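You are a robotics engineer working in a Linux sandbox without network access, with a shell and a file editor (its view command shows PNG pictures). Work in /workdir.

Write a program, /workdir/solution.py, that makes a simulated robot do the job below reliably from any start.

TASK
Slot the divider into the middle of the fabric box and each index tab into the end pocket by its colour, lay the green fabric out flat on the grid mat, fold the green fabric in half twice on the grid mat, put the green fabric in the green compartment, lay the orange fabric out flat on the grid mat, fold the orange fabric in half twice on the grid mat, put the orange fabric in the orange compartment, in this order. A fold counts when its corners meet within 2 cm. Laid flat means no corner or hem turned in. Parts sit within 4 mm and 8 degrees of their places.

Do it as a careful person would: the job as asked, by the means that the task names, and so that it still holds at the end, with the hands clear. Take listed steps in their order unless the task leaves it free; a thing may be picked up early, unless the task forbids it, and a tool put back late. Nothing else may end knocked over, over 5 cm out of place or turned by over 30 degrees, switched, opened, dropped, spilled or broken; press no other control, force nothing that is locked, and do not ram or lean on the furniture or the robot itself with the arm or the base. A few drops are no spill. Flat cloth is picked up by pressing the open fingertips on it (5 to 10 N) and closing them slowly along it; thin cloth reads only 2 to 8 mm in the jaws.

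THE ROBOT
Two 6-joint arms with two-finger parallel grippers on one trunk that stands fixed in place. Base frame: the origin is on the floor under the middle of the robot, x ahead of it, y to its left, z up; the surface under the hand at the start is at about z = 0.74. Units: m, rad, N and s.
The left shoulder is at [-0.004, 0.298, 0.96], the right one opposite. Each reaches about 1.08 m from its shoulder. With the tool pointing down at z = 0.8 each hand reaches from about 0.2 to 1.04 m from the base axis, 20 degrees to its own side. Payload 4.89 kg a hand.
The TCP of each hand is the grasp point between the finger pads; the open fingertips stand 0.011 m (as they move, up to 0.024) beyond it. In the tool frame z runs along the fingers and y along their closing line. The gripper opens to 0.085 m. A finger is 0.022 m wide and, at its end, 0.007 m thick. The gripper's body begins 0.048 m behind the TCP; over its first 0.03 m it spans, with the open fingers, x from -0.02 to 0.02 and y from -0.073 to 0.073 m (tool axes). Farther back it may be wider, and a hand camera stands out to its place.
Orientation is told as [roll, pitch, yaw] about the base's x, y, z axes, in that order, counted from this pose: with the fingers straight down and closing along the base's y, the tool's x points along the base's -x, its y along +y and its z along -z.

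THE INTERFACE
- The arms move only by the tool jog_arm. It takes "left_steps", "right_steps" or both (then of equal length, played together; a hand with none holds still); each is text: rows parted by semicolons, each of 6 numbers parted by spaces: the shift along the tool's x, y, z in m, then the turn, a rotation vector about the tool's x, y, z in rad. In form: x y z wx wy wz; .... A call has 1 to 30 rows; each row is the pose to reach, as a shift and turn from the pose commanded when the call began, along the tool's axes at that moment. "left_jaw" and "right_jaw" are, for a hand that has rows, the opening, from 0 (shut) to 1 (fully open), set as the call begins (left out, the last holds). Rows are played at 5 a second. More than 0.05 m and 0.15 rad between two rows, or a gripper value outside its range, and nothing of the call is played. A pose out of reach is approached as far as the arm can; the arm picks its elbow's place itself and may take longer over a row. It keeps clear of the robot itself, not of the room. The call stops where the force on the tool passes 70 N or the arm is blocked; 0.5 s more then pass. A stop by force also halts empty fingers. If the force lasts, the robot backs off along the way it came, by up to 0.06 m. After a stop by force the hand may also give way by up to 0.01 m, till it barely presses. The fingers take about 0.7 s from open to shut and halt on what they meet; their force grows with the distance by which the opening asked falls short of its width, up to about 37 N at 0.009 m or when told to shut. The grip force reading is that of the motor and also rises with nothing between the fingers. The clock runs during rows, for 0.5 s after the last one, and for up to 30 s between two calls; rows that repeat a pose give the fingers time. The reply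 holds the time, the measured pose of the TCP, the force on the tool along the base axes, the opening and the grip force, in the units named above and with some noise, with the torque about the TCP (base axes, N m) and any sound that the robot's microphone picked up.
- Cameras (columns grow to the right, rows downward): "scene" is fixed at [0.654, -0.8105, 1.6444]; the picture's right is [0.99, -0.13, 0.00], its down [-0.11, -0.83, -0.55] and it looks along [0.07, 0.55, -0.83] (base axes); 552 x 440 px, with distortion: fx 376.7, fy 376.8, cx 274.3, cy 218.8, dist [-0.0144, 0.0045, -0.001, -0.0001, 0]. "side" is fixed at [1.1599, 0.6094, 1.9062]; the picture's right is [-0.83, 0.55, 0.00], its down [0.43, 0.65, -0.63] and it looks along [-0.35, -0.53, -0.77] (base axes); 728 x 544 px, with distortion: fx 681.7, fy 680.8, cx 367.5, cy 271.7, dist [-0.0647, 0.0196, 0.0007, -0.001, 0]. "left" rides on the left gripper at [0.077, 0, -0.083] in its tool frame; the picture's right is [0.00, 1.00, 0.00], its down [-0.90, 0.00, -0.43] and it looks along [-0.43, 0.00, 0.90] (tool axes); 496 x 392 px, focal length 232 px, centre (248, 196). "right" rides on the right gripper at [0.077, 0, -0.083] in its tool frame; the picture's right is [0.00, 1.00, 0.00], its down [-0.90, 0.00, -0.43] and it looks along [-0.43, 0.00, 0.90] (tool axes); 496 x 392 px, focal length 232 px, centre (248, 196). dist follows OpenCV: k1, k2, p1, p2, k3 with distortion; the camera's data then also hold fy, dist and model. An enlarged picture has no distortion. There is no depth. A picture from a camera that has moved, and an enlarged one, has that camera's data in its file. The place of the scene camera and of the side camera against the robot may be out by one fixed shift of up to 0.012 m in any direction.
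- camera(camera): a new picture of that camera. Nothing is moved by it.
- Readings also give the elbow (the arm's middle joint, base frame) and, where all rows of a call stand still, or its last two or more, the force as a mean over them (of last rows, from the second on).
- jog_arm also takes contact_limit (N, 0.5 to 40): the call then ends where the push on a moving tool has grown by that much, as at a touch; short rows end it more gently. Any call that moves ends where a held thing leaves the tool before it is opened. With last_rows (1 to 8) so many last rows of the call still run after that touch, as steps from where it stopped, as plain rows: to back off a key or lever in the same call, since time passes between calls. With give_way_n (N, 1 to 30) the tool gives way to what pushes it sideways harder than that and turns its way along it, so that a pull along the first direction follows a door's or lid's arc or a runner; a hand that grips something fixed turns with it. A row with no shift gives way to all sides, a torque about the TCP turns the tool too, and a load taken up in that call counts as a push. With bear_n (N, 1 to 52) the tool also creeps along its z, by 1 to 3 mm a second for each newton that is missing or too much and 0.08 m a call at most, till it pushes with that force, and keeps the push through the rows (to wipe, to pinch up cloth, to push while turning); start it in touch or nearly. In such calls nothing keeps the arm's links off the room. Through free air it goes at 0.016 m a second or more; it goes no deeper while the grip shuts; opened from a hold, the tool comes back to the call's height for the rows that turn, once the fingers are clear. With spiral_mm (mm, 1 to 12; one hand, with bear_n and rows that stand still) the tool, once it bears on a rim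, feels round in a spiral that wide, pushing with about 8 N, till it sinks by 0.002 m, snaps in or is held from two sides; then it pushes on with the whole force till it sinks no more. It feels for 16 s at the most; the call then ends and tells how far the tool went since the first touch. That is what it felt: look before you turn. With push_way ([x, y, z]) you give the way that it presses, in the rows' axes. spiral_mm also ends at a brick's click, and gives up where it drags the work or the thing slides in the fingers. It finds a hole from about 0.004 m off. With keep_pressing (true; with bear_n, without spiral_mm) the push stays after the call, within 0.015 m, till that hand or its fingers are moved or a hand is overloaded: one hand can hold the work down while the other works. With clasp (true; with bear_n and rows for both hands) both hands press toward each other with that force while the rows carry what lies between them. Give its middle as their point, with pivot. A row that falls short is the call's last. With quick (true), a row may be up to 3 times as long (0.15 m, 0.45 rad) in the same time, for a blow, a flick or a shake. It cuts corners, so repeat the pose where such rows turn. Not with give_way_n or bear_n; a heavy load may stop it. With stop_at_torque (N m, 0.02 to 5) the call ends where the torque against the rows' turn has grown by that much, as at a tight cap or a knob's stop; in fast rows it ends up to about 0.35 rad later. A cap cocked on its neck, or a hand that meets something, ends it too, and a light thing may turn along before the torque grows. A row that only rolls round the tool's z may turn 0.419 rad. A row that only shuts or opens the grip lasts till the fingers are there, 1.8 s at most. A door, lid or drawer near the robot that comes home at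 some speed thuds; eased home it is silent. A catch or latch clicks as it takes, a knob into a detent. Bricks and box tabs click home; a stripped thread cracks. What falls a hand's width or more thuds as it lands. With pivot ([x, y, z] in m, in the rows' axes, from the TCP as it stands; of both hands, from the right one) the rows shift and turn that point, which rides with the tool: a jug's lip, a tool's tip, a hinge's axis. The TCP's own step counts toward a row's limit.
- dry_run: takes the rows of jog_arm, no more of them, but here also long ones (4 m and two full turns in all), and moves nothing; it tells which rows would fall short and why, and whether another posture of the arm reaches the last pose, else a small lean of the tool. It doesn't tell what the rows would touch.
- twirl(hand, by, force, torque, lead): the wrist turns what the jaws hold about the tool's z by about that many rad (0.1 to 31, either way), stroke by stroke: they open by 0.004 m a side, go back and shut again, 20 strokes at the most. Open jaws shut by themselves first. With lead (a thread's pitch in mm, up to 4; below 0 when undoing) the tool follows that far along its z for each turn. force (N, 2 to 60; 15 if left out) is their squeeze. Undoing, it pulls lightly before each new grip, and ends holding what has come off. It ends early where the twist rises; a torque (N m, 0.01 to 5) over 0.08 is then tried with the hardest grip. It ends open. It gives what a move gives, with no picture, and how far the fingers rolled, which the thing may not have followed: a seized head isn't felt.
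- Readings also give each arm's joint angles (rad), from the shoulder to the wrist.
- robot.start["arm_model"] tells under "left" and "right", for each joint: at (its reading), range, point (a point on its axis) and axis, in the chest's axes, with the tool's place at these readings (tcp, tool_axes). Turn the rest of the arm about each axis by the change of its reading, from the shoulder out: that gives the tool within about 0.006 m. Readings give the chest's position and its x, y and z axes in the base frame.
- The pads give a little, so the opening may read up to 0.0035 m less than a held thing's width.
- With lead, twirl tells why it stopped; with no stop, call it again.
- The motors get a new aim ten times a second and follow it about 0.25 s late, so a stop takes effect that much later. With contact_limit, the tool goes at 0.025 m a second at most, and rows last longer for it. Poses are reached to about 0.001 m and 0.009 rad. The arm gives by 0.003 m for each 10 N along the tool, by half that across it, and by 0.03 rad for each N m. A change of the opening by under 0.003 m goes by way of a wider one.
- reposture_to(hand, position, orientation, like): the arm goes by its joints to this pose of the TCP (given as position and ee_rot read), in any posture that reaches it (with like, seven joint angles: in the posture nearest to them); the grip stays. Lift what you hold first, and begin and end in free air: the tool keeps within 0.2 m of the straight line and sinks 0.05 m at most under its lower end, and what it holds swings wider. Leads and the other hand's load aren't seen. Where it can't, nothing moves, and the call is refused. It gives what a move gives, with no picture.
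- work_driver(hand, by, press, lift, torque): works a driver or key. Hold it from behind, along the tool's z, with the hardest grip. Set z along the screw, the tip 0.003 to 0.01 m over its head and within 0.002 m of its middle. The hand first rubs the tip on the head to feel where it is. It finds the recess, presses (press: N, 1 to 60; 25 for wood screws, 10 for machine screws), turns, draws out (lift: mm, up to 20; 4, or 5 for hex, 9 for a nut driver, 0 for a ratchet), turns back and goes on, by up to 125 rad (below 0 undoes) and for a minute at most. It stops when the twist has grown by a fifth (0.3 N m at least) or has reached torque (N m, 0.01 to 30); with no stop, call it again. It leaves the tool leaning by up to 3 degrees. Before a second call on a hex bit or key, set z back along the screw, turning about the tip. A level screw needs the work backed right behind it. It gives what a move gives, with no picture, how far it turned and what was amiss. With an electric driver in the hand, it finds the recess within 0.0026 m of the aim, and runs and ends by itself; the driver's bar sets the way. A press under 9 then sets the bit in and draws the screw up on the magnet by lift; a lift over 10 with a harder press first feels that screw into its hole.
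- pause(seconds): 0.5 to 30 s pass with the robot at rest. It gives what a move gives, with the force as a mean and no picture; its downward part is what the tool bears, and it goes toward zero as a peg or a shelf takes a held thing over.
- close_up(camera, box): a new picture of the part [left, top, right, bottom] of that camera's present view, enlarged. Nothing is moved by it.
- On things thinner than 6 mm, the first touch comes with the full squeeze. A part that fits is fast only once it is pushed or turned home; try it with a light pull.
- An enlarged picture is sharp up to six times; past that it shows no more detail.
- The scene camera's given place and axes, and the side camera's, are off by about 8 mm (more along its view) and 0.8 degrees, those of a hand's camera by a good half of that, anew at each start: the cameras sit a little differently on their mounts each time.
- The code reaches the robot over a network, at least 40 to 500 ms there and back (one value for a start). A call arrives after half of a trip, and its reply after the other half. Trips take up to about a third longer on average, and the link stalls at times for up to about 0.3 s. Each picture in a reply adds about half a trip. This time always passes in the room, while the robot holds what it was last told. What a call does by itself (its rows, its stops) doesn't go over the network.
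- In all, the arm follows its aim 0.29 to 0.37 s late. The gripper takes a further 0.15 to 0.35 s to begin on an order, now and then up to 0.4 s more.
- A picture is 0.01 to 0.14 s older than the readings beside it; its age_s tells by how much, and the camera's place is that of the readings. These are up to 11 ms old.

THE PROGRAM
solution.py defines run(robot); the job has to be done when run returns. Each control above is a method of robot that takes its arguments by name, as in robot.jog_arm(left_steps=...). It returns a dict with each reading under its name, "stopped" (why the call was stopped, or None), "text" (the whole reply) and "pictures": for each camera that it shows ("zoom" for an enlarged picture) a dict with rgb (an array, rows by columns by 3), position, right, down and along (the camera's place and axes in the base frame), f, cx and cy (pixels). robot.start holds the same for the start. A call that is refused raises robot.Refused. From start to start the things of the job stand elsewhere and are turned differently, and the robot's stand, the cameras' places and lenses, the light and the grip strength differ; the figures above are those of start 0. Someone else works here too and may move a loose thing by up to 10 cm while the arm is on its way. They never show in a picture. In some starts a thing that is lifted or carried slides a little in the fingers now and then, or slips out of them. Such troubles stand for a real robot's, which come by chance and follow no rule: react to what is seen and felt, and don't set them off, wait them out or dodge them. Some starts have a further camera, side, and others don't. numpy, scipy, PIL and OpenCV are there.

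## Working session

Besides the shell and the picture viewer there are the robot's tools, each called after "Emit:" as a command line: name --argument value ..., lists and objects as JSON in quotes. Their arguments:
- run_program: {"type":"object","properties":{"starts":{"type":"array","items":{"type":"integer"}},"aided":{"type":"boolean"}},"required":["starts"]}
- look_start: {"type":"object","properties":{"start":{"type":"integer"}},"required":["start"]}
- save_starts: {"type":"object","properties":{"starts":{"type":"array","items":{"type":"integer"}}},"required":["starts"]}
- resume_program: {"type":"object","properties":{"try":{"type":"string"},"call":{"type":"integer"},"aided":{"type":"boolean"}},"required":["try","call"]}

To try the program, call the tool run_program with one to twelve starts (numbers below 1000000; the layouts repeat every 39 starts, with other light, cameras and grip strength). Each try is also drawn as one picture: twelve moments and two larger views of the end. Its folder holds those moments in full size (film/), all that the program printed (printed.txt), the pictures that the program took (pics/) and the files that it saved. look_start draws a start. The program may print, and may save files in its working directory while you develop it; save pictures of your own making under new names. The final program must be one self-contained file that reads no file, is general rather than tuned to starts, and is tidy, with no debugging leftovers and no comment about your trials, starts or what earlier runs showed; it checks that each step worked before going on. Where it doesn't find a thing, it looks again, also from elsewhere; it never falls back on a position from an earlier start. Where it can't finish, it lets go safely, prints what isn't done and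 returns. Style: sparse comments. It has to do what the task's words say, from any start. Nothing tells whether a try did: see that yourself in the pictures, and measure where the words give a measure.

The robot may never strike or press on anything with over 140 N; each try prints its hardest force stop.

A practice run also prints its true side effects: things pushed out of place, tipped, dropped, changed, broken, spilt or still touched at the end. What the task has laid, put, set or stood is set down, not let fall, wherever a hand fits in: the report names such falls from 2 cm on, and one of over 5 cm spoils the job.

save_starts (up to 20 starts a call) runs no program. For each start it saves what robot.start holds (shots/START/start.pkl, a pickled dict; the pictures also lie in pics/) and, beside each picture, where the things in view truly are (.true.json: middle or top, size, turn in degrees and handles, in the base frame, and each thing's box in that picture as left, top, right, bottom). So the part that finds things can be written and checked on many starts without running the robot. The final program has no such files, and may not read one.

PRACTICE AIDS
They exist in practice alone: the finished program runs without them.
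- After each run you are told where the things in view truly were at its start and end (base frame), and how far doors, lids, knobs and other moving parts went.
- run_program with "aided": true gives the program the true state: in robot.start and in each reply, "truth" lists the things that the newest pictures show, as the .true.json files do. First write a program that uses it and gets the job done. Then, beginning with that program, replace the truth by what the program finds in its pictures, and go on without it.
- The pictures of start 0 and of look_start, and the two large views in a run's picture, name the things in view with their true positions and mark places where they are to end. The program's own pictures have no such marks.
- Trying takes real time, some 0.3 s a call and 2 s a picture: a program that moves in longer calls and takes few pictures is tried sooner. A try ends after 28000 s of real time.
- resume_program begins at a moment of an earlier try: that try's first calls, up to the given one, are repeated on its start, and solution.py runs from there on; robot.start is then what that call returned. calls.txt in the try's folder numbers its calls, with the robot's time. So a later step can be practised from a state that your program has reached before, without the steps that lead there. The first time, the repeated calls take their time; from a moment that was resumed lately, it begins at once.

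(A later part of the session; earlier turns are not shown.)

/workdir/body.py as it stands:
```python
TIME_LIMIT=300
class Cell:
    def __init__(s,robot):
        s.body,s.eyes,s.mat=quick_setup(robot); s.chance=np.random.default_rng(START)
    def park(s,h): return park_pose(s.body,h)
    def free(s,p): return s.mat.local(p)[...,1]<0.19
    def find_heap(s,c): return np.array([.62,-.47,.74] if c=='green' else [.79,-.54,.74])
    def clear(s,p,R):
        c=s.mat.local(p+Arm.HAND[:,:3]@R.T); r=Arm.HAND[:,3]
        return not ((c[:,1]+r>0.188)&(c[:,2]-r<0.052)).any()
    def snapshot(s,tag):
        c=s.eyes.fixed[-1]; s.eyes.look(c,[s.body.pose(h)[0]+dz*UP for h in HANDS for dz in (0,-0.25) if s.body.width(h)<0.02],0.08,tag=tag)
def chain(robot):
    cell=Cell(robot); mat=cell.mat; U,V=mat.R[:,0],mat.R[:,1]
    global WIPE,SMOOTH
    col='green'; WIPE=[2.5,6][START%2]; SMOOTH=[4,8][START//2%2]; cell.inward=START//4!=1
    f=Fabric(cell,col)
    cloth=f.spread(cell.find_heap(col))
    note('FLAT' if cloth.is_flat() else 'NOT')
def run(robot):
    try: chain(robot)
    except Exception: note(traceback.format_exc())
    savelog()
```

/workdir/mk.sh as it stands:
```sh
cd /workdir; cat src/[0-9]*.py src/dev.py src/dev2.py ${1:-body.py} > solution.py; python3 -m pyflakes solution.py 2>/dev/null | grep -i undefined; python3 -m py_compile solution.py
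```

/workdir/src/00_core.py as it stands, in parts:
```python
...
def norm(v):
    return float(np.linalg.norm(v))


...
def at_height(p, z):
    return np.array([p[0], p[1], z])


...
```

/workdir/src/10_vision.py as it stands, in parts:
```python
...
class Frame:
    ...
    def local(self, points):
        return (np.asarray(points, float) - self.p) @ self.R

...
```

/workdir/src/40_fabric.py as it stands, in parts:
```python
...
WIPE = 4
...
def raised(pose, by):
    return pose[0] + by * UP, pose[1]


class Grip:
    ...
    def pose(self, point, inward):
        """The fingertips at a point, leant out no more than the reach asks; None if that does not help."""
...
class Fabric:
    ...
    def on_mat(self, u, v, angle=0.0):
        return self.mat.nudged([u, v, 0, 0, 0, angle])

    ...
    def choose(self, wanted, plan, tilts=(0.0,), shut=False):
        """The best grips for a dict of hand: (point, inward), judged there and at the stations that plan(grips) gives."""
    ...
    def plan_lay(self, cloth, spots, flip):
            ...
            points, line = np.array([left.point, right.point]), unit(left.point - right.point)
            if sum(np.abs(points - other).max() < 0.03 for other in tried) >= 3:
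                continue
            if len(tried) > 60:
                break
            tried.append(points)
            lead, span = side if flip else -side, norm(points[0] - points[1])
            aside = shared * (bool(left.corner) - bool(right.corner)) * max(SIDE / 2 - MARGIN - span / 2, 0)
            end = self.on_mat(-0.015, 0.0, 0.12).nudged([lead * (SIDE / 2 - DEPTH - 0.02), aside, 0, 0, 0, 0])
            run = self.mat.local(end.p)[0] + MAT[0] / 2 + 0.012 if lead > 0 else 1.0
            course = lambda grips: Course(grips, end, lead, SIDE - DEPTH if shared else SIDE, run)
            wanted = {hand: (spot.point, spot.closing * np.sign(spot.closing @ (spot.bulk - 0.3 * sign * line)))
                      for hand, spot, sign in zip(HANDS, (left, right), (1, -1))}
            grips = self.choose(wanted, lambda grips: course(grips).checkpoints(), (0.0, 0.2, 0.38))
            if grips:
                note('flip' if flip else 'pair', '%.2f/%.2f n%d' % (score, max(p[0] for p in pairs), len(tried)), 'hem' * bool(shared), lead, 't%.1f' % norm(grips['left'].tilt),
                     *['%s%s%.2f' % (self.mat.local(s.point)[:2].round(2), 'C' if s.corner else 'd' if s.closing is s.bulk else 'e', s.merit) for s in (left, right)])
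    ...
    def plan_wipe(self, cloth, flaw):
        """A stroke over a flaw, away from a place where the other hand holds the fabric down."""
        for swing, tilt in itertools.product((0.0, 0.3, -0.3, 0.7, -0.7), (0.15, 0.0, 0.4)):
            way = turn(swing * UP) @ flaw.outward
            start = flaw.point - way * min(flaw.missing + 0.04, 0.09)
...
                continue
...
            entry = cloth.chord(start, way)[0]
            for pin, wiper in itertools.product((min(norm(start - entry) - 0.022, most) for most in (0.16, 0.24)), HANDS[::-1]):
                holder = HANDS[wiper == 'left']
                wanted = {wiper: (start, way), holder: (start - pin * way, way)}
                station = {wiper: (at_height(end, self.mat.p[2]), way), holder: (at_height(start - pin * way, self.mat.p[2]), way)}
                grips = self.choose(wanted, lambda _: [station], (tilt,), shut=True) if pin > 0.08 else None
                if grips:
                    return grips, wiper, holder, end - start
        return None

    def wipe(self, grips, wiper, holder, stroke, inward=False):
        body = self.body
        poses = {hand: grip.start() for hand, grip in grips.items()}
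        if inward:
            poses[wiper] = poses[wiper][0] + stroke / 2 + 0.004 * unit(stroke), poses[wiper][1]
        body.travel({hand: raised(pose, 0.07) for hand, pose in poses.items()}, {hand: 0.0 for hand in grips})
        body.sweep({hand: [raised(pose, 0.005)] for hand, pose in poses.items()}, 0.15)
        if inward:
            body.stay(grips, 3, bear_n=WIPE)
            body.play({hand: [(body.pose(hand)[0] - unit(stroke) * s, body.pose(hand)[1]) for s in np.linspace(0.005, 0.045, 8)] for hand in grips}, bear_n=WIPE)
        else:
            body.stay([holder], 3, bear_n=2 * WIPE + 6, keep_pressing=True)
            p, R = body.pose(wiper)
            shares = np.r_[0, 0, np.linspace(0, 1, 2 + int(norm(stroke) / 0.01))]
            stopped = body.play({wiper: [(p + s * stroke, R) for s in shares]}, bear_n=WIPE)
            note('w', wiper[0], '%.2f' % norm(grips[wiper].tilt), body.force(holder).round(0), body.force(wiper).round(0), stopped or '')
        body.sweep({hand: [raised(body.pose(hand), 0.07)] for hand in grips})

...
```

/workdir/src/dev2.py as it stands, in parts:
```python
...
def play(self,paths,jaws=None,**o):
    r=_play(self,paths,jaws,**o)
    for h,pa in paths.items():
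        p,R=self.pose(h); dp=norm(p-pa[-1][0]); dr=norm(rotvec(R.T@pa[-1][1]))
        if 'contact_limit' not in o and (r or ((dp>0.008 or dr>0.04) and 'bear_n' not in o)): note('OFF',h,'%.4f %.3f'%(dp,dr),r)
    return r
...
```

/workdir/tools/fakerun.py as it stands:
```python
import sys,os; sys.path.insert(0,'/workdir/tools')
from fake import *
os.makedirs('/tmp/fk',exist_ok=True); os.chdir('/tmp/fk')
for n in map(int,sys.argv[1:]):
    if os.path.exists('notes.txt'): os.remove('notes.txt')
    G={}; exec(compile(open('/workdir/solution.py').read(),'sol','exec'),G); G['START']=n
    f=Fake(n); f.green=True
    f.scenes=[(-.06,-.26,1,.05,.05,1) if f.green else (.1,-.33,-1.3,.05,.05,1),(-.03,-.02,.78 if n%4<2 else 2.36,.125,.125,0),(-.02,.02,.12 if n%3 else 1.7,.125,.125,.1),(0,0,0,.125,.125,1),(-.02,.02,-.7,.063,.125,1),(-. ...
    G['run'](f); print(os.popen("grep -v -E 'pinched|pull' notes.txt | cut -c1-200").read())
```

View /workdir/view/a.png

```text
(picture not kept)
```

```bash
cd /workdir; python3 - <<'EOF'
p='src/40_fabric.py'; s=open(p).read()
s=s.replace('''            end = flaw.point + way * min(flaw.missing + 0.015, 0.06)
''','''            ends = flaw.point + np.arange(min(flaw.missing + 0.015, 0.06), 0.005, -0.005)[:, None] * way
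            ends = ends[(np.abs(self.mat.local(ends)[:, :2] - [0.0, -0.03]) < [0.18, 0.185]).all(1)]
            if not len(ends):
                continue
            end = ends[0]
''')
s=s.replace("(0.0, 0.3, -0.3, 0.7, -0.7), (0.15, 0.4)","(0.0, 0.3, -0.3, 0.7, -0.7), (0.15, 0.0, 0.4)")
s=s.replace("self.on_mat(-0.02, 0.01, 0.12)","self.on_mat(-0.015, 0.0, 0.12)")
open(p,'w').write(s)
p='body.py'; s=open(p).read()
s=s.replace("(c[:,1]+r>0.19)&(c[:,2]-r<0.06)","(c[:,1]+r>0.188)&(c[:,2]-r<0.052)")
open(p,'w').write(s)
EOF
sh mk.sh; timeout 500 python3 tools/fakerun.py 0 1 2>&1 | cut -c1-160 | head -70
```

```text
  ROOM 57 0.011
[12 17 2] cloth 0.0101 ['[ 0.01 -0.24] 0.96 0', '[-0.05 -0.33] 0.95 1', '[-0.13 -0.28] 0.95 0', '[-0.07 -0.19] 0.94 1']
[12 17 2] hang [-0.09 -0.28] 1.02 True
[30 50 3] cloth 0.0313 ['[-0.03  0.16] 0.91 3']
[30 50 4] pair 2.22/2.22 n1 hem -1.0 t0.0 [-0.02  0.12]C0.99 [-0.14  0.  ]d0.63
[38 76 4] taut 0.339 0.192 -0.6
[51 95 6] cloth 0.0510 ['[-0.13 -0.12] 0.96 0', '[-0.16  0.13] 0.95 1', '[0.09 0.16] 0.93 0']
[51 95 6] no stroke [0.05 0.15]
[55 105 6] w r 0.15 [ 1.  1. -0.] [-0. -1. -0.] 
[60 118 7] w r 0.15 [ 1.  1. -0.] [-0. -1. -0.] 
[65 129 7] w l 0.40 [-0. -1. -0.] [ 1.  1. -0.] 
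[66 131 8] no stroke [-0.04  0.14]
[72 137 9] cloth 0.0620 ['[-0.12 -0.12] 0.96 0', '[-0.12  0.12] 0.94 0', '[0.12 0.12] 0.93 0', '[ 0.12 -0.12] 0.93 0']
[72 137 9] FLAT

  UNREACHABLE 55 right [ 0.8931 -0.3165  0.7676]
  UNREACHABLE 56 right [ 0.8931 -0.3165  0.8026]
  UNREACHABLE 56 right [ 0.8931 -0.3165  0.8376]
  ROOM 57 -0.008
  UNREACHABLE 70 right [ 0.8619 -0.2098  0.7676]
  UNREACHABLE 70 right [ 0.8713 -0.2103  0.7676]
  UNREACHABLE 70 right [ 0.8806 -0.2108  0.7676]
  UNREACHABLE 71 right [ 0.8806 -0.2108  0.8026]
  UNREACHABLE 71 right [ 0.8806 -0.2108  0.8376]
  UNREACHABLE 72 right [ 0.8693 -0.2132  0.8553]
  UNREACHABLE 72 right [ 0.858  -0.2156  0.873 ]
[12 17 2] cloth 0.0101 ['[-0.13 -0.28] 0.96 1', '[-0.08 -0.19] 0.95 1', '[ 0.01 -0.24] 0.95 0', '[-0.05 -0.33] 0.95 1']
[12 17 2] hang [-0.09 -0.28] 1.03 True
[30 50 3] cloth 0.0313 ['[-0.03  0.16] 0.91 2']
[30 50 4] pair 2.23/2.23 n1 hem -1.0 t0.0 [-0.02  0.12]C0.97 [-0.14  0.  ]d0.65
[38 76 4] taut 0.338 0.188 0.2
[51 95 6] cloth 0.0512 ['[-0.16  0.13] 0.94 1', '[0.09 0.16] 0.93 0', '[ 0.12 -0.09] 0.93 0']
[51 95 6] no stroke [-0.12  0.13]
[55 106 6] w r 0.40 [ 0.  0. -1.] [1. 1. 1.] 
[60 119 7] w r 0.15 [ 0.  0. -1.] [1. 1. 1.] 
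[65 128 7] w r 0.15 [ 0.  0. -1.] [1. 1. 1.] 
[70 140 7] w r 0.40 [ 0.  0. -1.] [1. 1. 1.] 
[77 147 8] cloth 0.0620 ['[-0.12 -0.12] 0.95 0', '[ 0.12 -0.12] 0.95 0', '[0.12 0.12] 0.94 0', '[-0.12  0.12] 0.93 1']
[77 147 8] FLAT
```

```bash
cd /workdir; python3 - <<'EOF'
p='src/40_fabric.py'; s=open(p).read()
s=s.replace('''            p, R = body.pose(wiper)
            shares = np.r_[0, 0, np.linspace(0, 1, 2 + int(norm(stroke) / 0.01))]
            stopped = body.play({wiper: [(p + s * stroke, R) for s in shares]}, bear_n=WIPE)
''','''            grip = grips[wiper]
            leg = body.leg(wiper, body.pose(wiper), raised(grip.pose(grip.point + stroke, grip.inward), 0.005))
            shares = np.r_[0, 0, np.linspace(0, 1, 2 + int(norm(stroke) / 0.01))]
            stopped = body.play({wiper: [leg(s) for s in shares]}, bear_n=WIPE)
''')
s=s.replace("raised(pose, 0.07) for hand","raised(pose, 0.055) for hand").replace("raised(body.pose(hand), 0.07)] for hand in grips","raised(body.pose(hand), 0.055)] for hand in grips")
s=s.replace('''                grips = self.choose(wanted, lambda _: [station], (tilt,), shut=True) if pin > 0.08 else None''',
'''                hover = {hand: (at_height(point, self.mat.p[2] + 0.029), way) for hand, (point, _) in wanted.items()}
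                grips = self.choose(wanted, lambda _: [hover, station], (tilt,), shut=True) if pin > 0.08 else None''')
open(p,'w').write(s)
EOF
sh mk.sh; timeout 500 python3 tools/fakerun.py 1 2 2>&1 | cut -c1-120 | grep -v cloth | head -40
```

```text
  ROOM 57 0.004
[12 17 2] hang [-0.09 -0.28] 1.03 True
[30 50 4] pair 2.23/2.23 n1 hem -1.0 t0.0 [-0.02  0.12]C0.97 [-0.14  0.  ]d0.65
[38 76 5] taut 0.338 0.188 0.2
[51 95 7] no stroke [-0.12  0.13]
[55 106 7] w r 0.40 [ 0.  0. -1.] [1. 1. 1.] 
[60 119 7] w r 0.15 [ 0.  0. -1.] [1. 1. 1.] 
[65 128 7] w r 0.15 [ 0.  0. -1.] [1. 1. 1.] 
[70 140 8] w r 0.40 [ 0.  0. -1.] [1. 1. 1.] 
[77 147 9] FLAT

  ROOM 58 0.004
[12 17 2] hang [-0.06 -0.22] 1.02 True
[31 56 4] pair 2.21/2.21 n1 hem -1.0 t0.0 [-0.05  0.09]d0.63 [-0.17 -0.03]C0.97
[39 82 4] taut 0.337 0.188 -0.5
[52 101 6] no stroke [-0.12  0.13]
[56 112 6] w r 0.40 [-1.  0.  0.] [-1. -1.  1.] 
[61 125 6] w r 0.15 [-1.  0.  0.] [-1. -1.  1.] 
[66 134 7] w r 0.15 [-1.  0.  0.] [-1. -1.  1.] 
[71 146 7] w r 0.40 [-1.  0.  0.] [-1. -1.  1.] 
[78 153 9] FLAT
```

Emit:
run_program --starts '[0,1,2,3,4,5,6,7,8,9,10,11]' --aided true

```text
start 0: the program ran to its end; ended at 345 s after 145 calls; force stops 0; side effects: none; picture: runs/014_start0/film.png
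truly, at the start (base frame, m): divider middle [0.939, -0.334, 0.779], turned -118.0 degrees; green index tab middle [0.877, -0.357, 0.774], turned -118.0 degrees; orange index tab middle [0.924, -0.269, 0.774], turned -118.0 degrees; green fabric middle [0.62, -0.487, 0.755]; grid mat top [0.725, -0.226, 0.74], turned -99.0 degrees; green compartment top [0.719, 0.069, 0.746], turned -99.0 degrees; orange fabric middle [0.807, -0.548, 0.756]; orange compartment top [0.891, 0.042, 0.746], turned -99.0 degrees; fabric box middle [0.805, 0.055, 0.765], turned -99.0 degrees
truly, at the end (base frame, m): divider middle [0.939, -0.334, 0.779], turned -118.0 degrees; green index tab middle [0.877, -0.357, 0.774], turned -118.0 degrees; orange index tab middle [0.924, -0.269, 0.774], turned -118.0 degrees; green fabric middle [0.698, -0.329, 0.744]; grid mat top [0.725, -0.226, 0.74], turned -99.0 degrees; green compartment top [0.719, 0.069, 0.746], turned -99.0 degrees; orange fabric middle [0.807, -0.548, 0.756]; orange compartment top [0.891, 0.042, 0.746], turned -99.0 degrees; hat bobble middle [0.576, 0.332, 0.749], turned -99.0 degrees; doll bodice middle [0.655, 0.319, 0.758], turned -119.0 degrees; divider block middle [0.92, -0.323, 0.75], turned -118.0 degrees; fabric box middle [0.805, 0.055, 0.765], turned -99.0 degrees; doll hat middle [0.743, 0.3, 0.748], turned -99.0 degrees; doll shoe middle [0.596, 0.419, 0.747], turned -129.0 degrees; striped doll stocking middle [0.677, 0.397, 0.758], turned -99.0 degrees

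start 1: the program ran to its end; ended at 204 s after 106 calls; force stops 1, the hardest at 76 N; side effects: none; picture: runs/014_start1/film.png
truly, at the start (base frame, m): divider middle [0.97, -0.267, 0.779], turned -123.0 degrees; green index tab middle [0.906, -0.285, 0.774], turned -123.0 degrees; orange index tab middle [0.96, -0.201, 0.774], turned -123.0 degrees; green fabric middle [0.62, -0.487, 0.755]; grid mat top [0.725, -0.226, 0.74], turned -99.0 degrees; green compartment top [0.719, 0.069, 0.746], turned -99.0 degrees; orange fabric middle [0.807, -0.548, 0.756]; orange compartment top [0.891, 0.042, 0.746], turned -99.0 degrees; fabric box middle [0.805, 0.055, 0.765], turned -99.0 degrees; doll bodice middle [0.655, 0.319, 0.758], turned -119.0 degrees; hat bobble middle [0.576, 0.332, 0.749], turned -99.0 degrees; doll hat middle [0.743, 0.3, 0.748], turned -99.0 degrees
truly, at the end (base frame, m): divider middle [0.97, -0.267, 0.779], turned -123.0 degrees; green index tab middle [0.906, -0.285, 0.774], turned -123.0 degrees; orange index tab middle [0.96, -0.201, 0.774], turned -123.0 degrees; green fabric middle [0.642, -0.204, 0.742]; grid mat top [0.725, -0.226, 0.74], turned -99.0 degrees; green compartment top [0.719, 0.069, 0.746], turned -99.0 degrees; orange fabric middle [0.807, -0.548, 0.756]; orange compartment top [0.891, 0.042, 0.746], turned -99.0 degrees; fabric box middle [0.805, 0.055, 0.765], turned -99.0 degrees; divider block middle [0.951, -0.255, 0.75], turned -123.0 degrees

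start 2: the program ran to its end; ended at 328 s after 170 calls; force stops 0; side effects: none; picture: runs/014_start2/film.png
truly, at the start (base frame, m): divider middle [1.008, -0.23, 0.779], turned -125.0 degrees; green index tab middle [0.943, -0.245, 0.774], turned -125.0 degrees; orange index tab middle [1.001, -0.164, 0.774], turned -125.0 degrees; green fabric middle [0.621, -0.487, 0.755]; grid mat top [0.725, -0.226, 0.74], turned -99.0 degrees; green compartment top [0.719, 0.069, 0.746], turned -99.0 degrees; orange fabric middle [0.807, -0.548, 0.756]; orange compartment top [0.891, 0.042, 0.746], turned -99.0 degrees; fabric box middle [0.805, 0.055, 0.765], turned -99.0 degrees; yellow doll t-shirt middle [0.694, -0.855, 0.761]; doll bodice middle [0.655, 0.319, 0.758], turned -119.0 degrees
truly, at the end (base frame, m): divider middle [1.008, -0.23, 0.779], turned -125.0 degrees; green index tab middle [0.943, -0.245, 0.774], turned -125.0 degrees; orange index tab middle [1.001, -0.164, 0.774], turned -125.0 degrees; green fabric middle [0.592, -0.244, 0.733]; grid mat top [0.725, -0.226, 0.74], turned -99.0 degrees; green compartment top [0.719, 0.069, 0.746], turned -99.0 degrees; orange fabric middle [0.807, -0.548, 0.756]; orange compartment top [0.891, 0.042, 0.746], turned -99.0 degrees; hat bobble middle [0.576, 0.332, 0.749], turned -99.0 degrees; doll bodice middle [0.655, 0.319, 0.758], turned -119.0 degrees; doll hat middle [0.743, 0.3, 0.748], turned -99.0 degrees; fabric box middle [0.805, 0.055, 0.765], turned -99.0 degrees; doll shoe middle [0.596, 0.419, 0.747], turned -129.0 degrees; striped doll stocking middle [0.677, 0.397, 0.758], turned -99.0 degrees

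start 3: the program ran to its end; ended at 312 s after 151 calls; force stops 0; side effects: none; picture: runs/014_start3/film.png
truly, at the start (base frame, m): divider middle [1.013, -0.217, 0.779], turned -123.0 degrees; green index tab middle [0.949, -0.235, 0.774], turned -123.0 degrees; orange index tab middle [1.003, -0.151, 0.774], turned -123.0 degrees; green fabric middle [0.621, -0.487, 0.755]; grid mat top [0.725, -0.226, 0.74], turned -99.0 degrees; green compartment top [0.719, 0.069, 0.746], turned -99.0 degrees; orange fabric middle [0.807, -0.548, 0.756]; orange compartment top [0.891, 0.042, 0.746], turned -99.0 degrees; fabric box middle [0.805, 0.055, 0.765], turned -99.0 degrees; doll bodice middle [0.655, 0.319, 0.758], turned -119.0 degrees; doll hat middle [0.743, 0.3, 0.748], turned -99.0 degrees; hat bobble middle [0.576, 0.332, 0.749], turned -99.0 degrees; striped doll stocking middle [0.677, 0.397, 0.758], turned -99.0 degrees; doll flounce middle [0.761, 0.383, 0.747], turned -99.0 degrees; doll shoe middle [0.596, 0.419, 0.747], turned -129.0 degrees
truly, at the end (base frame, m): divider middle [1.015, -0.217, 0.779], turned -122.0 degrees; green index tab middle [0.952, -0.237, 0.774], turned -122.0 degrees; orange index tab middle [1.004, -0.152, 0.774], turned -121.0 degrees; green fabric middle [0.794, -0.221, 0.748]; grid mat top [0.725, -0.226, 0.74], turned -99.0 degrees; green compartment top [0.719, 0.069, 0.746], turned -99.0 degrees; orange fabric middle [0.807, -0.548, 0.756]; orange compartment top [0.891, 0.042, 0.746], turned -99.0 degrees; hat bobble middle [0.576, 0.332, 0.749], turned -99.0 degrees; doll bodice middle [0.655, 0.319, 0.758], turned -119.0 degrees; doll hat middle [0.743, 0.3, 0.748], turned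 -99.0 degrees; fabric box middle [0.805, 0.055, 0.765], turned -99.0 degrees; doll shoe middle [0.596, 0.419, 0.747], turned -129.0 degrees; striped doll stocking middle [0.677, 0.397, 0.758], turned -99.0 degrees

start 4: the program ran to its end; ended at 328 s after 127 calls; force stops 0; side effects: none; picture: runs/014_start4/film.png
truly, at the start (base frame, m): divider middle [0.938, -0.302, 0.779], turned -98.0 degrees; green index tab middle [0.887, -0.345, 0.774], turned -98.0 degrees; orange index tab middle [0.901, -0.246, 0.774], turned -98.0 degrees; green fabric middle [0.621, -0.487, 0.755]; grid mat top [0.725, -0.226, 0.74], turned -99.0 degrees; green compartment top [0.719, 0.069, 0.746], turned -99.0 degrees; orange fabric middle [0.807, -0.548, 0.756]; orange compartment top [0.891, 0.042, 0.746], turned -99.0 degrees; fabric box middle [0.805, 0.055, 0.765], turned -99.0 degrees; doll bodice middle [0.655, 0.319, 0.758], turned -119.0 degrees; hat bobble middle [0.576, 0.332, 0.749], turned -99.0 degrees; doll hat middle [0.743, 0.3, 0.748], turned -99.0 degrees
truly, at the end (base frame, m): divider middle [0.995, -0.314, 0.779], turned -90.0 degrees; green index tab middle [0.951, -0.363, 0.774], turned -90.0 degrees; orange index tab middle [0.951, -0.262, 0.774], turned -90.0 degrees; green fabric middle [0.884, -0.179, 0.746]; grid mat top [0.725, -0.226, 0.74], turned -99.0 degrees; green compartment top [0.719, 0.069, 0.746], turned -99.0 degrees; orange fabric middle [0.807, -0.548, 0.756]; orange compartment top [0.891, 0.042, 0.746], turned -99.0 degrees; divider block middle [0.973, -0.313, 0.75], turned -90.0 degrees; hat bobble middle [0.576, 0.332, 0.749], turned -99.0 degrees; doll bodice middle [0.655, 0.319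, 0.758], turned -119.0 degrees; fabric box middle [0.805, 0.055, 0.765], turned -99.0 degrees; doll hat middle [0.743, 0.3, 0.748], turned -99.0 degrees; doll shoe middle [0.596, 0.419, 0.747], turned -129.0 degrees; striped doll stocking middle [0.677, 0.397, 0.758], turned -99.0 degrees

start 5: the program ran to its end; ended at 55 s after 30 calls; force stops 0; side effects: none; picture: runs/014_start5/film.png
truly, at the start (base frame, m): divider middle [0.961, -0.268, 0.779], turned -131.0 degrees; green index tab middle [0.895, -0.277, 0.774], turned -131.0 degrees; orange index tab middle [0.961, -0.201, 0.774], turned -131.0 degrees; green fabric middle [0.621, -0.487, 0.755]; grid mat top [0.725, -0.226, 0.74], turned -99.0 degrees; green compartment top [0.719, 0.069, 0.746], turned -99.0 degrees; orange fabric middle [0.807, -0.548, 0.756]; orange compartment top [0.891, 0.042, 0.746], turned -99.0 degrees; fabric box middle [0.805, 0.055, 0.765], turned -99.0 degrees
truly, at the end (base frame, m): divider middle [0.961, -0.268, 0.779], turned -131.0 degrees; green index tab middle [0.895, -0.277, 0.774], turned -131.0 degrees; orange index tab middle [0.961, -0.201, 0.774], turned -131.0 degrees; green fabric middle [0.675, -0.159, 0.751]; grid mat top [0.725, -0.226, 0.74], turned -99.0 degrees; green compartment top [0.719, 0.069, 0.746], turned -99.0 degrees; orange fabric middle [0.807, -0.548, 0.756]; orange compartment top [0.891, 0.042, 0.746], turned -99.0 degrees; hat bobble middle [0.576, 0.332, 0.749], turned -99.0 degrees; doll bodice middle [0.655, 0.319, 0.758], turned -119.0 degrees; doll hat middle [0.743, 0.3, 0.748], turned -99.0 degrees; fabric box middle [0.805, 0.055, 0.765], turned -99.0 degrees; doll shoe middle [0.596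, 0.419, 0.747], turned -129.0 degrees; striped doll stocking middle [0.677, 0.397, 0.758], turned -99.0 degrees

start 6: the program ran to its end; ended at 51 s after 30 calls; force stops 0; side effects: none; picture: runs/014_start6/film.png
truly, at the start (base frame, m): divider middle [0.964, -0.304, 0.779], turned -101.0 degrees; green index tab middle [0.912, -0.344, 0.774], turned -101.0 degrees; orange index tab middle [0.93, -0.246, 0.774], turned -101.0 degrees; green fabric middle [0.621, -0.487, 0.755]; grid mat top [0.725, -0.226, 0.74], turned -99.0 degrees; green compartment top [0.719, 0.069, 0.746], turned -99.0 degrees; orange fabric middle [0.807, -0.548, 0.756]; orange compartment top [0.891, 0.042, 0.746], turned -99.0 degrees; fabric box middle [0.805, 0.055, 0.765], turned -99.0 degrees
truly, at the end (base frame, m): divider middle [0.964, -0.304, 0.779], turned -101.0 degrees; green index tab middle [0.912, -0.344, 0.774], turned -101.0 degrees; orange index tab middle [0.93, -0.246, 0.774], turned -101.0 degrees; green fabric middle [0.677, -0.146, 0.752]; grid mat top [0.725, -0.226, 0.74], turned -99.0 degrees; green compartment top [0.719, 0.069, 0.746], turned -99.0 degrees; orange fabric middle [0.807, -0.548, 0.756]; orange compartment top [0.891, 0.042, 0.746], turned -99.0 degrees; hat bobble middle [0.576, 0.332, 0.749], turned -99.0 degrees; doll bodice middle [0.655, 0.319, 0.758], turned -119.0 degrees; doll hat middle [0.743, 0.3, 0.748], turned -99.0 degrees; fabric box middle [0.805, 0.055, 0.765], turned -99.0 degrees; doll shoe middle [0.596, 0.419, 0.747], turned -129.0 degrees; striped doll stocking middle [0.677, 0.397, 0.758], turned -99.0 degrees

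start 7: the program ran to its end; ended at 180 s after 80 calls; force stops 0; side effects: none; picture: runs/014_start7/film.png
truly, at the start (base frame, m): divider middle [0.964, -0.301, 0.779], turned -93.0 degrees; green index tab middle [0.918, -0.349, 0.774], turned -93.0 degrees; orange index tab middle [0.922, -0.249, 0.774], turned -93.0 degrees; green fabric middle [0.621, -0.487, 0.755]; grid mat top [0.725, -0.226, 0.74], turned -99.0 degrees; green compartment top [0.719, 0.069, 0.746], turned -99.0 degrees; orange fabric middle [0.807, -0.548, 0.756]; orange compartment top [0.891, 0.042, 0.746], turned -99.0 degrees; fabric box middle [0.805, 0.055, 0.765], turned -99.0 degrees; doll bodice middle [0.655, 0.319, 0.758], turned -119.0 degrees; hat bobble middle [0.576, 0.332, 0.749], turned -99.0 degrees
truly, at the end (base frame, m): divider middle [0.993, -0.299, 0.779], turned -90.0 degrees; green index tab middle [0.949, -0.349, 0.774], turned -90.0 degrees; orange index tab middle [0.949, -0.249, 0.774], turned -90.0 degrees; green fabric middle [0.87, -0.166, 0.747]; grid mat top [0.725, -0.226, 0.74], turned -99.0 degrees; green compartment top [0.719, 0.069, 0.746], turned -99.0 degrees; orange fabric middle [0.807, -0.548, 0.756]; orange compartment top [0.891, 0.042, 0.746], turned -99.0 degrees; divider block middle [0.971, -0.299, 0.75], turned -90.0 degrees; hat bobble middle [0.576, 0.332, 0.749], turned -99.0 degrees; doll bodice middle [0.655, 0.319, 0.758], turned -119.0 degrees; fabric box middle [0.805, 0.055, 0.765], turned -99.0 degrees; doll hat middle [0.743, 0.3, 0.748], turned -99.0 degrees; doll shoe middle [0.596, 0.419, 0.747], turned -129.0 degrees; striped doll stocking middle [0.677, 0.397, 0.758], turned -99.0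 degrees

start 8: the program ran to its end; ended at 326 s after 146 calls; force stops 0; side effects: none; picture: runs/014_start8/film.png
truly, at the start (base frame, m): divider middle [0.99, -0.238, 0.779], turned -91.0 degrees; green index tab middle [0.946, -0.287, 0.774], turned -91.0 degrees; orange index tab middle [0.947, -0.187, 0.774], turned -91.0 degrees; green fabric middle [0.621, -0.487, 0.755]; grid mat top [0.725, -0.226, 0.74], turned -99.0 degrees; green compartment top [0.719, 0.069, 0.746], turned -99.0 degrees; orange fabric middle [0.807, -0.548, 0.756]; orange compartment top [0.891, 0.042, 0.746], turned -99.0 degrees; fabric box middle [0.805, 0.055, 0.765], turned -99.0 degrees; doll bodice middle [0.655, 0.319, 0.758], turned -119.0 degrees; doll hat middle [0.743, 0.3, 0.748], turned -99.0 degrees; hat bobble middle [0.576, 0.332, 0.749], turned -99.0 degrees; striped doll stocking middle [0.677, 0.397, 0.758], turned -99.0 degrees
truly, at the end (base frame, m): divider middle [1.0, -0.242, 0.779], turned -92.0 degrees; green index tab middle [0.954, -0.29, 0.774], turned -92.0 degrees; orange index tab middle [0.958, -0.191, 0.774], turned -92.0 degrees; green fabric middle [0.658, -0.252, 0.745]; grid mat top [0.725, -0.226, 0.74], turned -99.0 degrees; green compartment top [0.719, 0.069, 0.746], turned -99.0 degrees; orange fabric middle [0.807, -0.548, 0.756]; orange compartment top [0.891, 0.042, 0.746], turned -99.0 degrees; hat bobble middle [0.576, 0.332, 0.749], turned -99.0 degrees; doll bodice middle [0.655, 0.319, 0.758], turned -119.0 degrees; doll hat middle [0.743, 0.3, 0.748], turned -99.0 degrees; fabric box middle [0.805, 0.055, 0.765], turned -99.0 degrees; doll shoe middle [0.596, 0.419, 0.747], turned -129.0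 degrees; striped doll stocking middle [0.677, 0.397, 0.758], turned -99.0 degrees

start 9: the program ran to its end; ended at 156 s after 81 calls; force stops 0; side effects: none; picture: runs/014_start9/film.png
truly, at the start (base frame, m): divider middle [0.961, -0.227, 0.779], turned -111.0 degrees; green index tab middle [0.902, -0.258, 0.774], turned -111.0 degrees; orange index tab middle [0.938, -0.165, 0.774], turned -111.0 degrees; green fabric middle [0.621, -0.487, 0.755]; grid mat top [0.725, -0.226, 0.74], turned -99.0 degrees; green compartment top [0.719, 0.069, 0.746], turned -99.0 degrees; orange fabric middle [0.807, -0.548, 0.756]; orange compartment top [0.891, 0.042, 0.746], turned -99.0 degrees; fabric box middle [0.805, 0.055, 0.765], turned -99.0 degrees; doll bodice middle [0.655, 0.319, 0.758], turned -119.0 degrees; doll hat middle [0.743, 0.3, 0.748], turned -99.0 degrees; hat bobble middle [0.576, 0.332, 0.749], turned -99.0 degrees; striped doll stocking middle [0.677, 0.397, 0.758], turned -99.0 degrees; doll flounce middle [0.761, 0.383, 0.747], turned -99.0 degrees; doll shoe middle [0.596, 0.419, 0.747], turned -129.0 degrees
truly, at the end (base frame, m): divider middle [0.989, -0.227, 0.779], turned -103.0 degrees; green index tab middle [0.935, -0.265, 0.774], turned -103.0 degrees; orange index tab middle [0.958, -0.168, 0.774], turned -103.0 degrees; green fabric middle [0.774, -0.194, 0.742]; grid mat top [0.725, -0.226, 0.74], turned -99.0 degrees; green compartment top [0.719, 0.069, 0.746], turned -99.0 degrees; orange fabric middle [0.807, -0.548, 0.756]; orange compartment top [0.891, 0.042, 0.746], turned -99.0 degrees; divider block middle [0.968, -0.222, 0.75], turned -103.0 degrees; fabric box middle [0.805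, 0.055, 0.765], turned -99.0 degrees

start 10: the program ran to its end; ended at 99 s after 52 calls; force stops 0; side effects: none; picture: runs/014_start10/film.png
truly, at the start (base frame, m): divider middle [0.974, -0.216, 0.779], turned -102.0 degrees; green index tab middle [0.921, -0.256, 0.774], turned -102.0 degrees; orange index tab middle [0.941, -0.158, 0.774], turned -102.0 degrees; green fabric middle [0.62, -0.487, 0.755]; grid mat top [0.725, -0.226, 0.74], turned -99.0 degrees; green compartment top [0.719, 0.069, 0.746], turned -99.0 degrees; orange fabric middle [0.807, -0.548, 0.756]; orange compartment top [0.891, 0.042, 0.746], turned -99.0 degrees; doll head middle [0.611, 0.523, 0.756], turned -69.0 degrees; doll shoe middle [0.596, 0.419, 0.747], turned -129.0 degrees; hat bobble middle [0.576, 0.332, 0.749], turned -99.0 degrees; doll shoe middle [0.629, 0.628, 0.747], turned -74.0 degrees; striped doll stocking middle [0.677, 0.397, 0.758], turned -99.0 degrees; doll bodice middle [0.655, 0.319, 0.758], turned -119.0 degrees; doll plinth middle [0.735, 0.504, 0.783], turned -99.0 degrees; striped doll stocking middle [0.713, 0.624, 0.758], turned -99.0 degrees
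truly, at the end (base frame, m): divider middle [0.974, -0.216, 0.779], turned -102.0 degrees; green index tab middle [0.921, -0.256, 0.774], turned -102.0 degrees; orange index tab middle [0.941, -0.158, 0.774], turned -102.0 degrees; green fabric middle [0.732, -0.224, 0.742]; grid mat top [0.725, -0.226, 0.74], turned -99.0 degrees; green compartment top [0.719, 0.069, 0.746], turned -99.0 degrees; orange fabric middle [0.807, -0.548, 0.756]; orange compartment top [0.891, 0.042, 0.746], turned -99.0 degrees; hat bobble middle [0.576, 0.332, 0.749], turned -99.0 degrees; doll bodice middle [0.655, 0.319, 0.758], turned -119.0 degrees; fabric box middle [0.805, 0.055, 0.765], turned -99.0 degrees; doll hat middle [0.743, 0.3, 0.748], turned -99.0 degrees; doll shoe middle [0.596, 0.419, 0.747], turned -129.0 degrees; divider block middle [0.953, -0.212, 0.75], turned -102.0 degrees; striped doll stocking middle [0.677, 0.397, 0.758], turned -99.0 degrees

start 11: the program ran to its end; ended at 143 s after 69 calls; force stops 0; side effects: none; picture: runs/014_start11/film.png
truly, at the start (base frame, m): divider middle [0.984, -0.234, 0.779], turned -124.0 degrees; green index tab middle [0.92, -0.252, 0.774], turned -124.0 degrees; orange index tab middle [0.976, -0.168, 0.774], turned -124.0 degrees; green fabric middle [0.62, -0.487, 0.755]; grid mat top [0.725, -0.226, 0.74], turned -99.0 degrees; green compartment top [0.719, 0.069, 0.746], turned -99.0 degrees; orange fabric middle [0.807, -0.548, 0.756]; orange compartment top [0.891, 0.042, 0.746], turned -99.0 degrees; fabric box middle [0.805, 0.055, 0.765], turned -99.0 degrees; doll bodice middle [0.655, 0.319, 0.758], turned -119.0 degrees; hat bobble middle [0.576, 0.332, 0.749],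 turned -99.0 degrees; doll hat middle [0.743, 0.3, 0.748], turned -99.0 degrees
truly, at the end (base frame, m): divider middle [0.984, -0.234, 0.779], turned -124.0 degrees; green index tab middle [0.92, -0.252, 0.774], turned -124.0 degrees; orange index tab middle [0.976, -0.168, 0.774], turned -124.0 degrees; green fabric middle [0.717, -0.213, 0.742]; grid mat top [0.725, -0.226, 0.74], turned -99.0 degrees; green compartment top [0.719, 0.069, 0.746], turned -99.0 degrees; orange fabric middle [0.807, -0.548, 0.756]; orange compartment top [0.891, 0.042, 0.746], turned -99.0 degrees; divider block middle [0.966, -0.222, 0.75], turned -124.0 degrees; fabric box middle [0.805, 0.055, 0.765], turned -99.0 degrees
```

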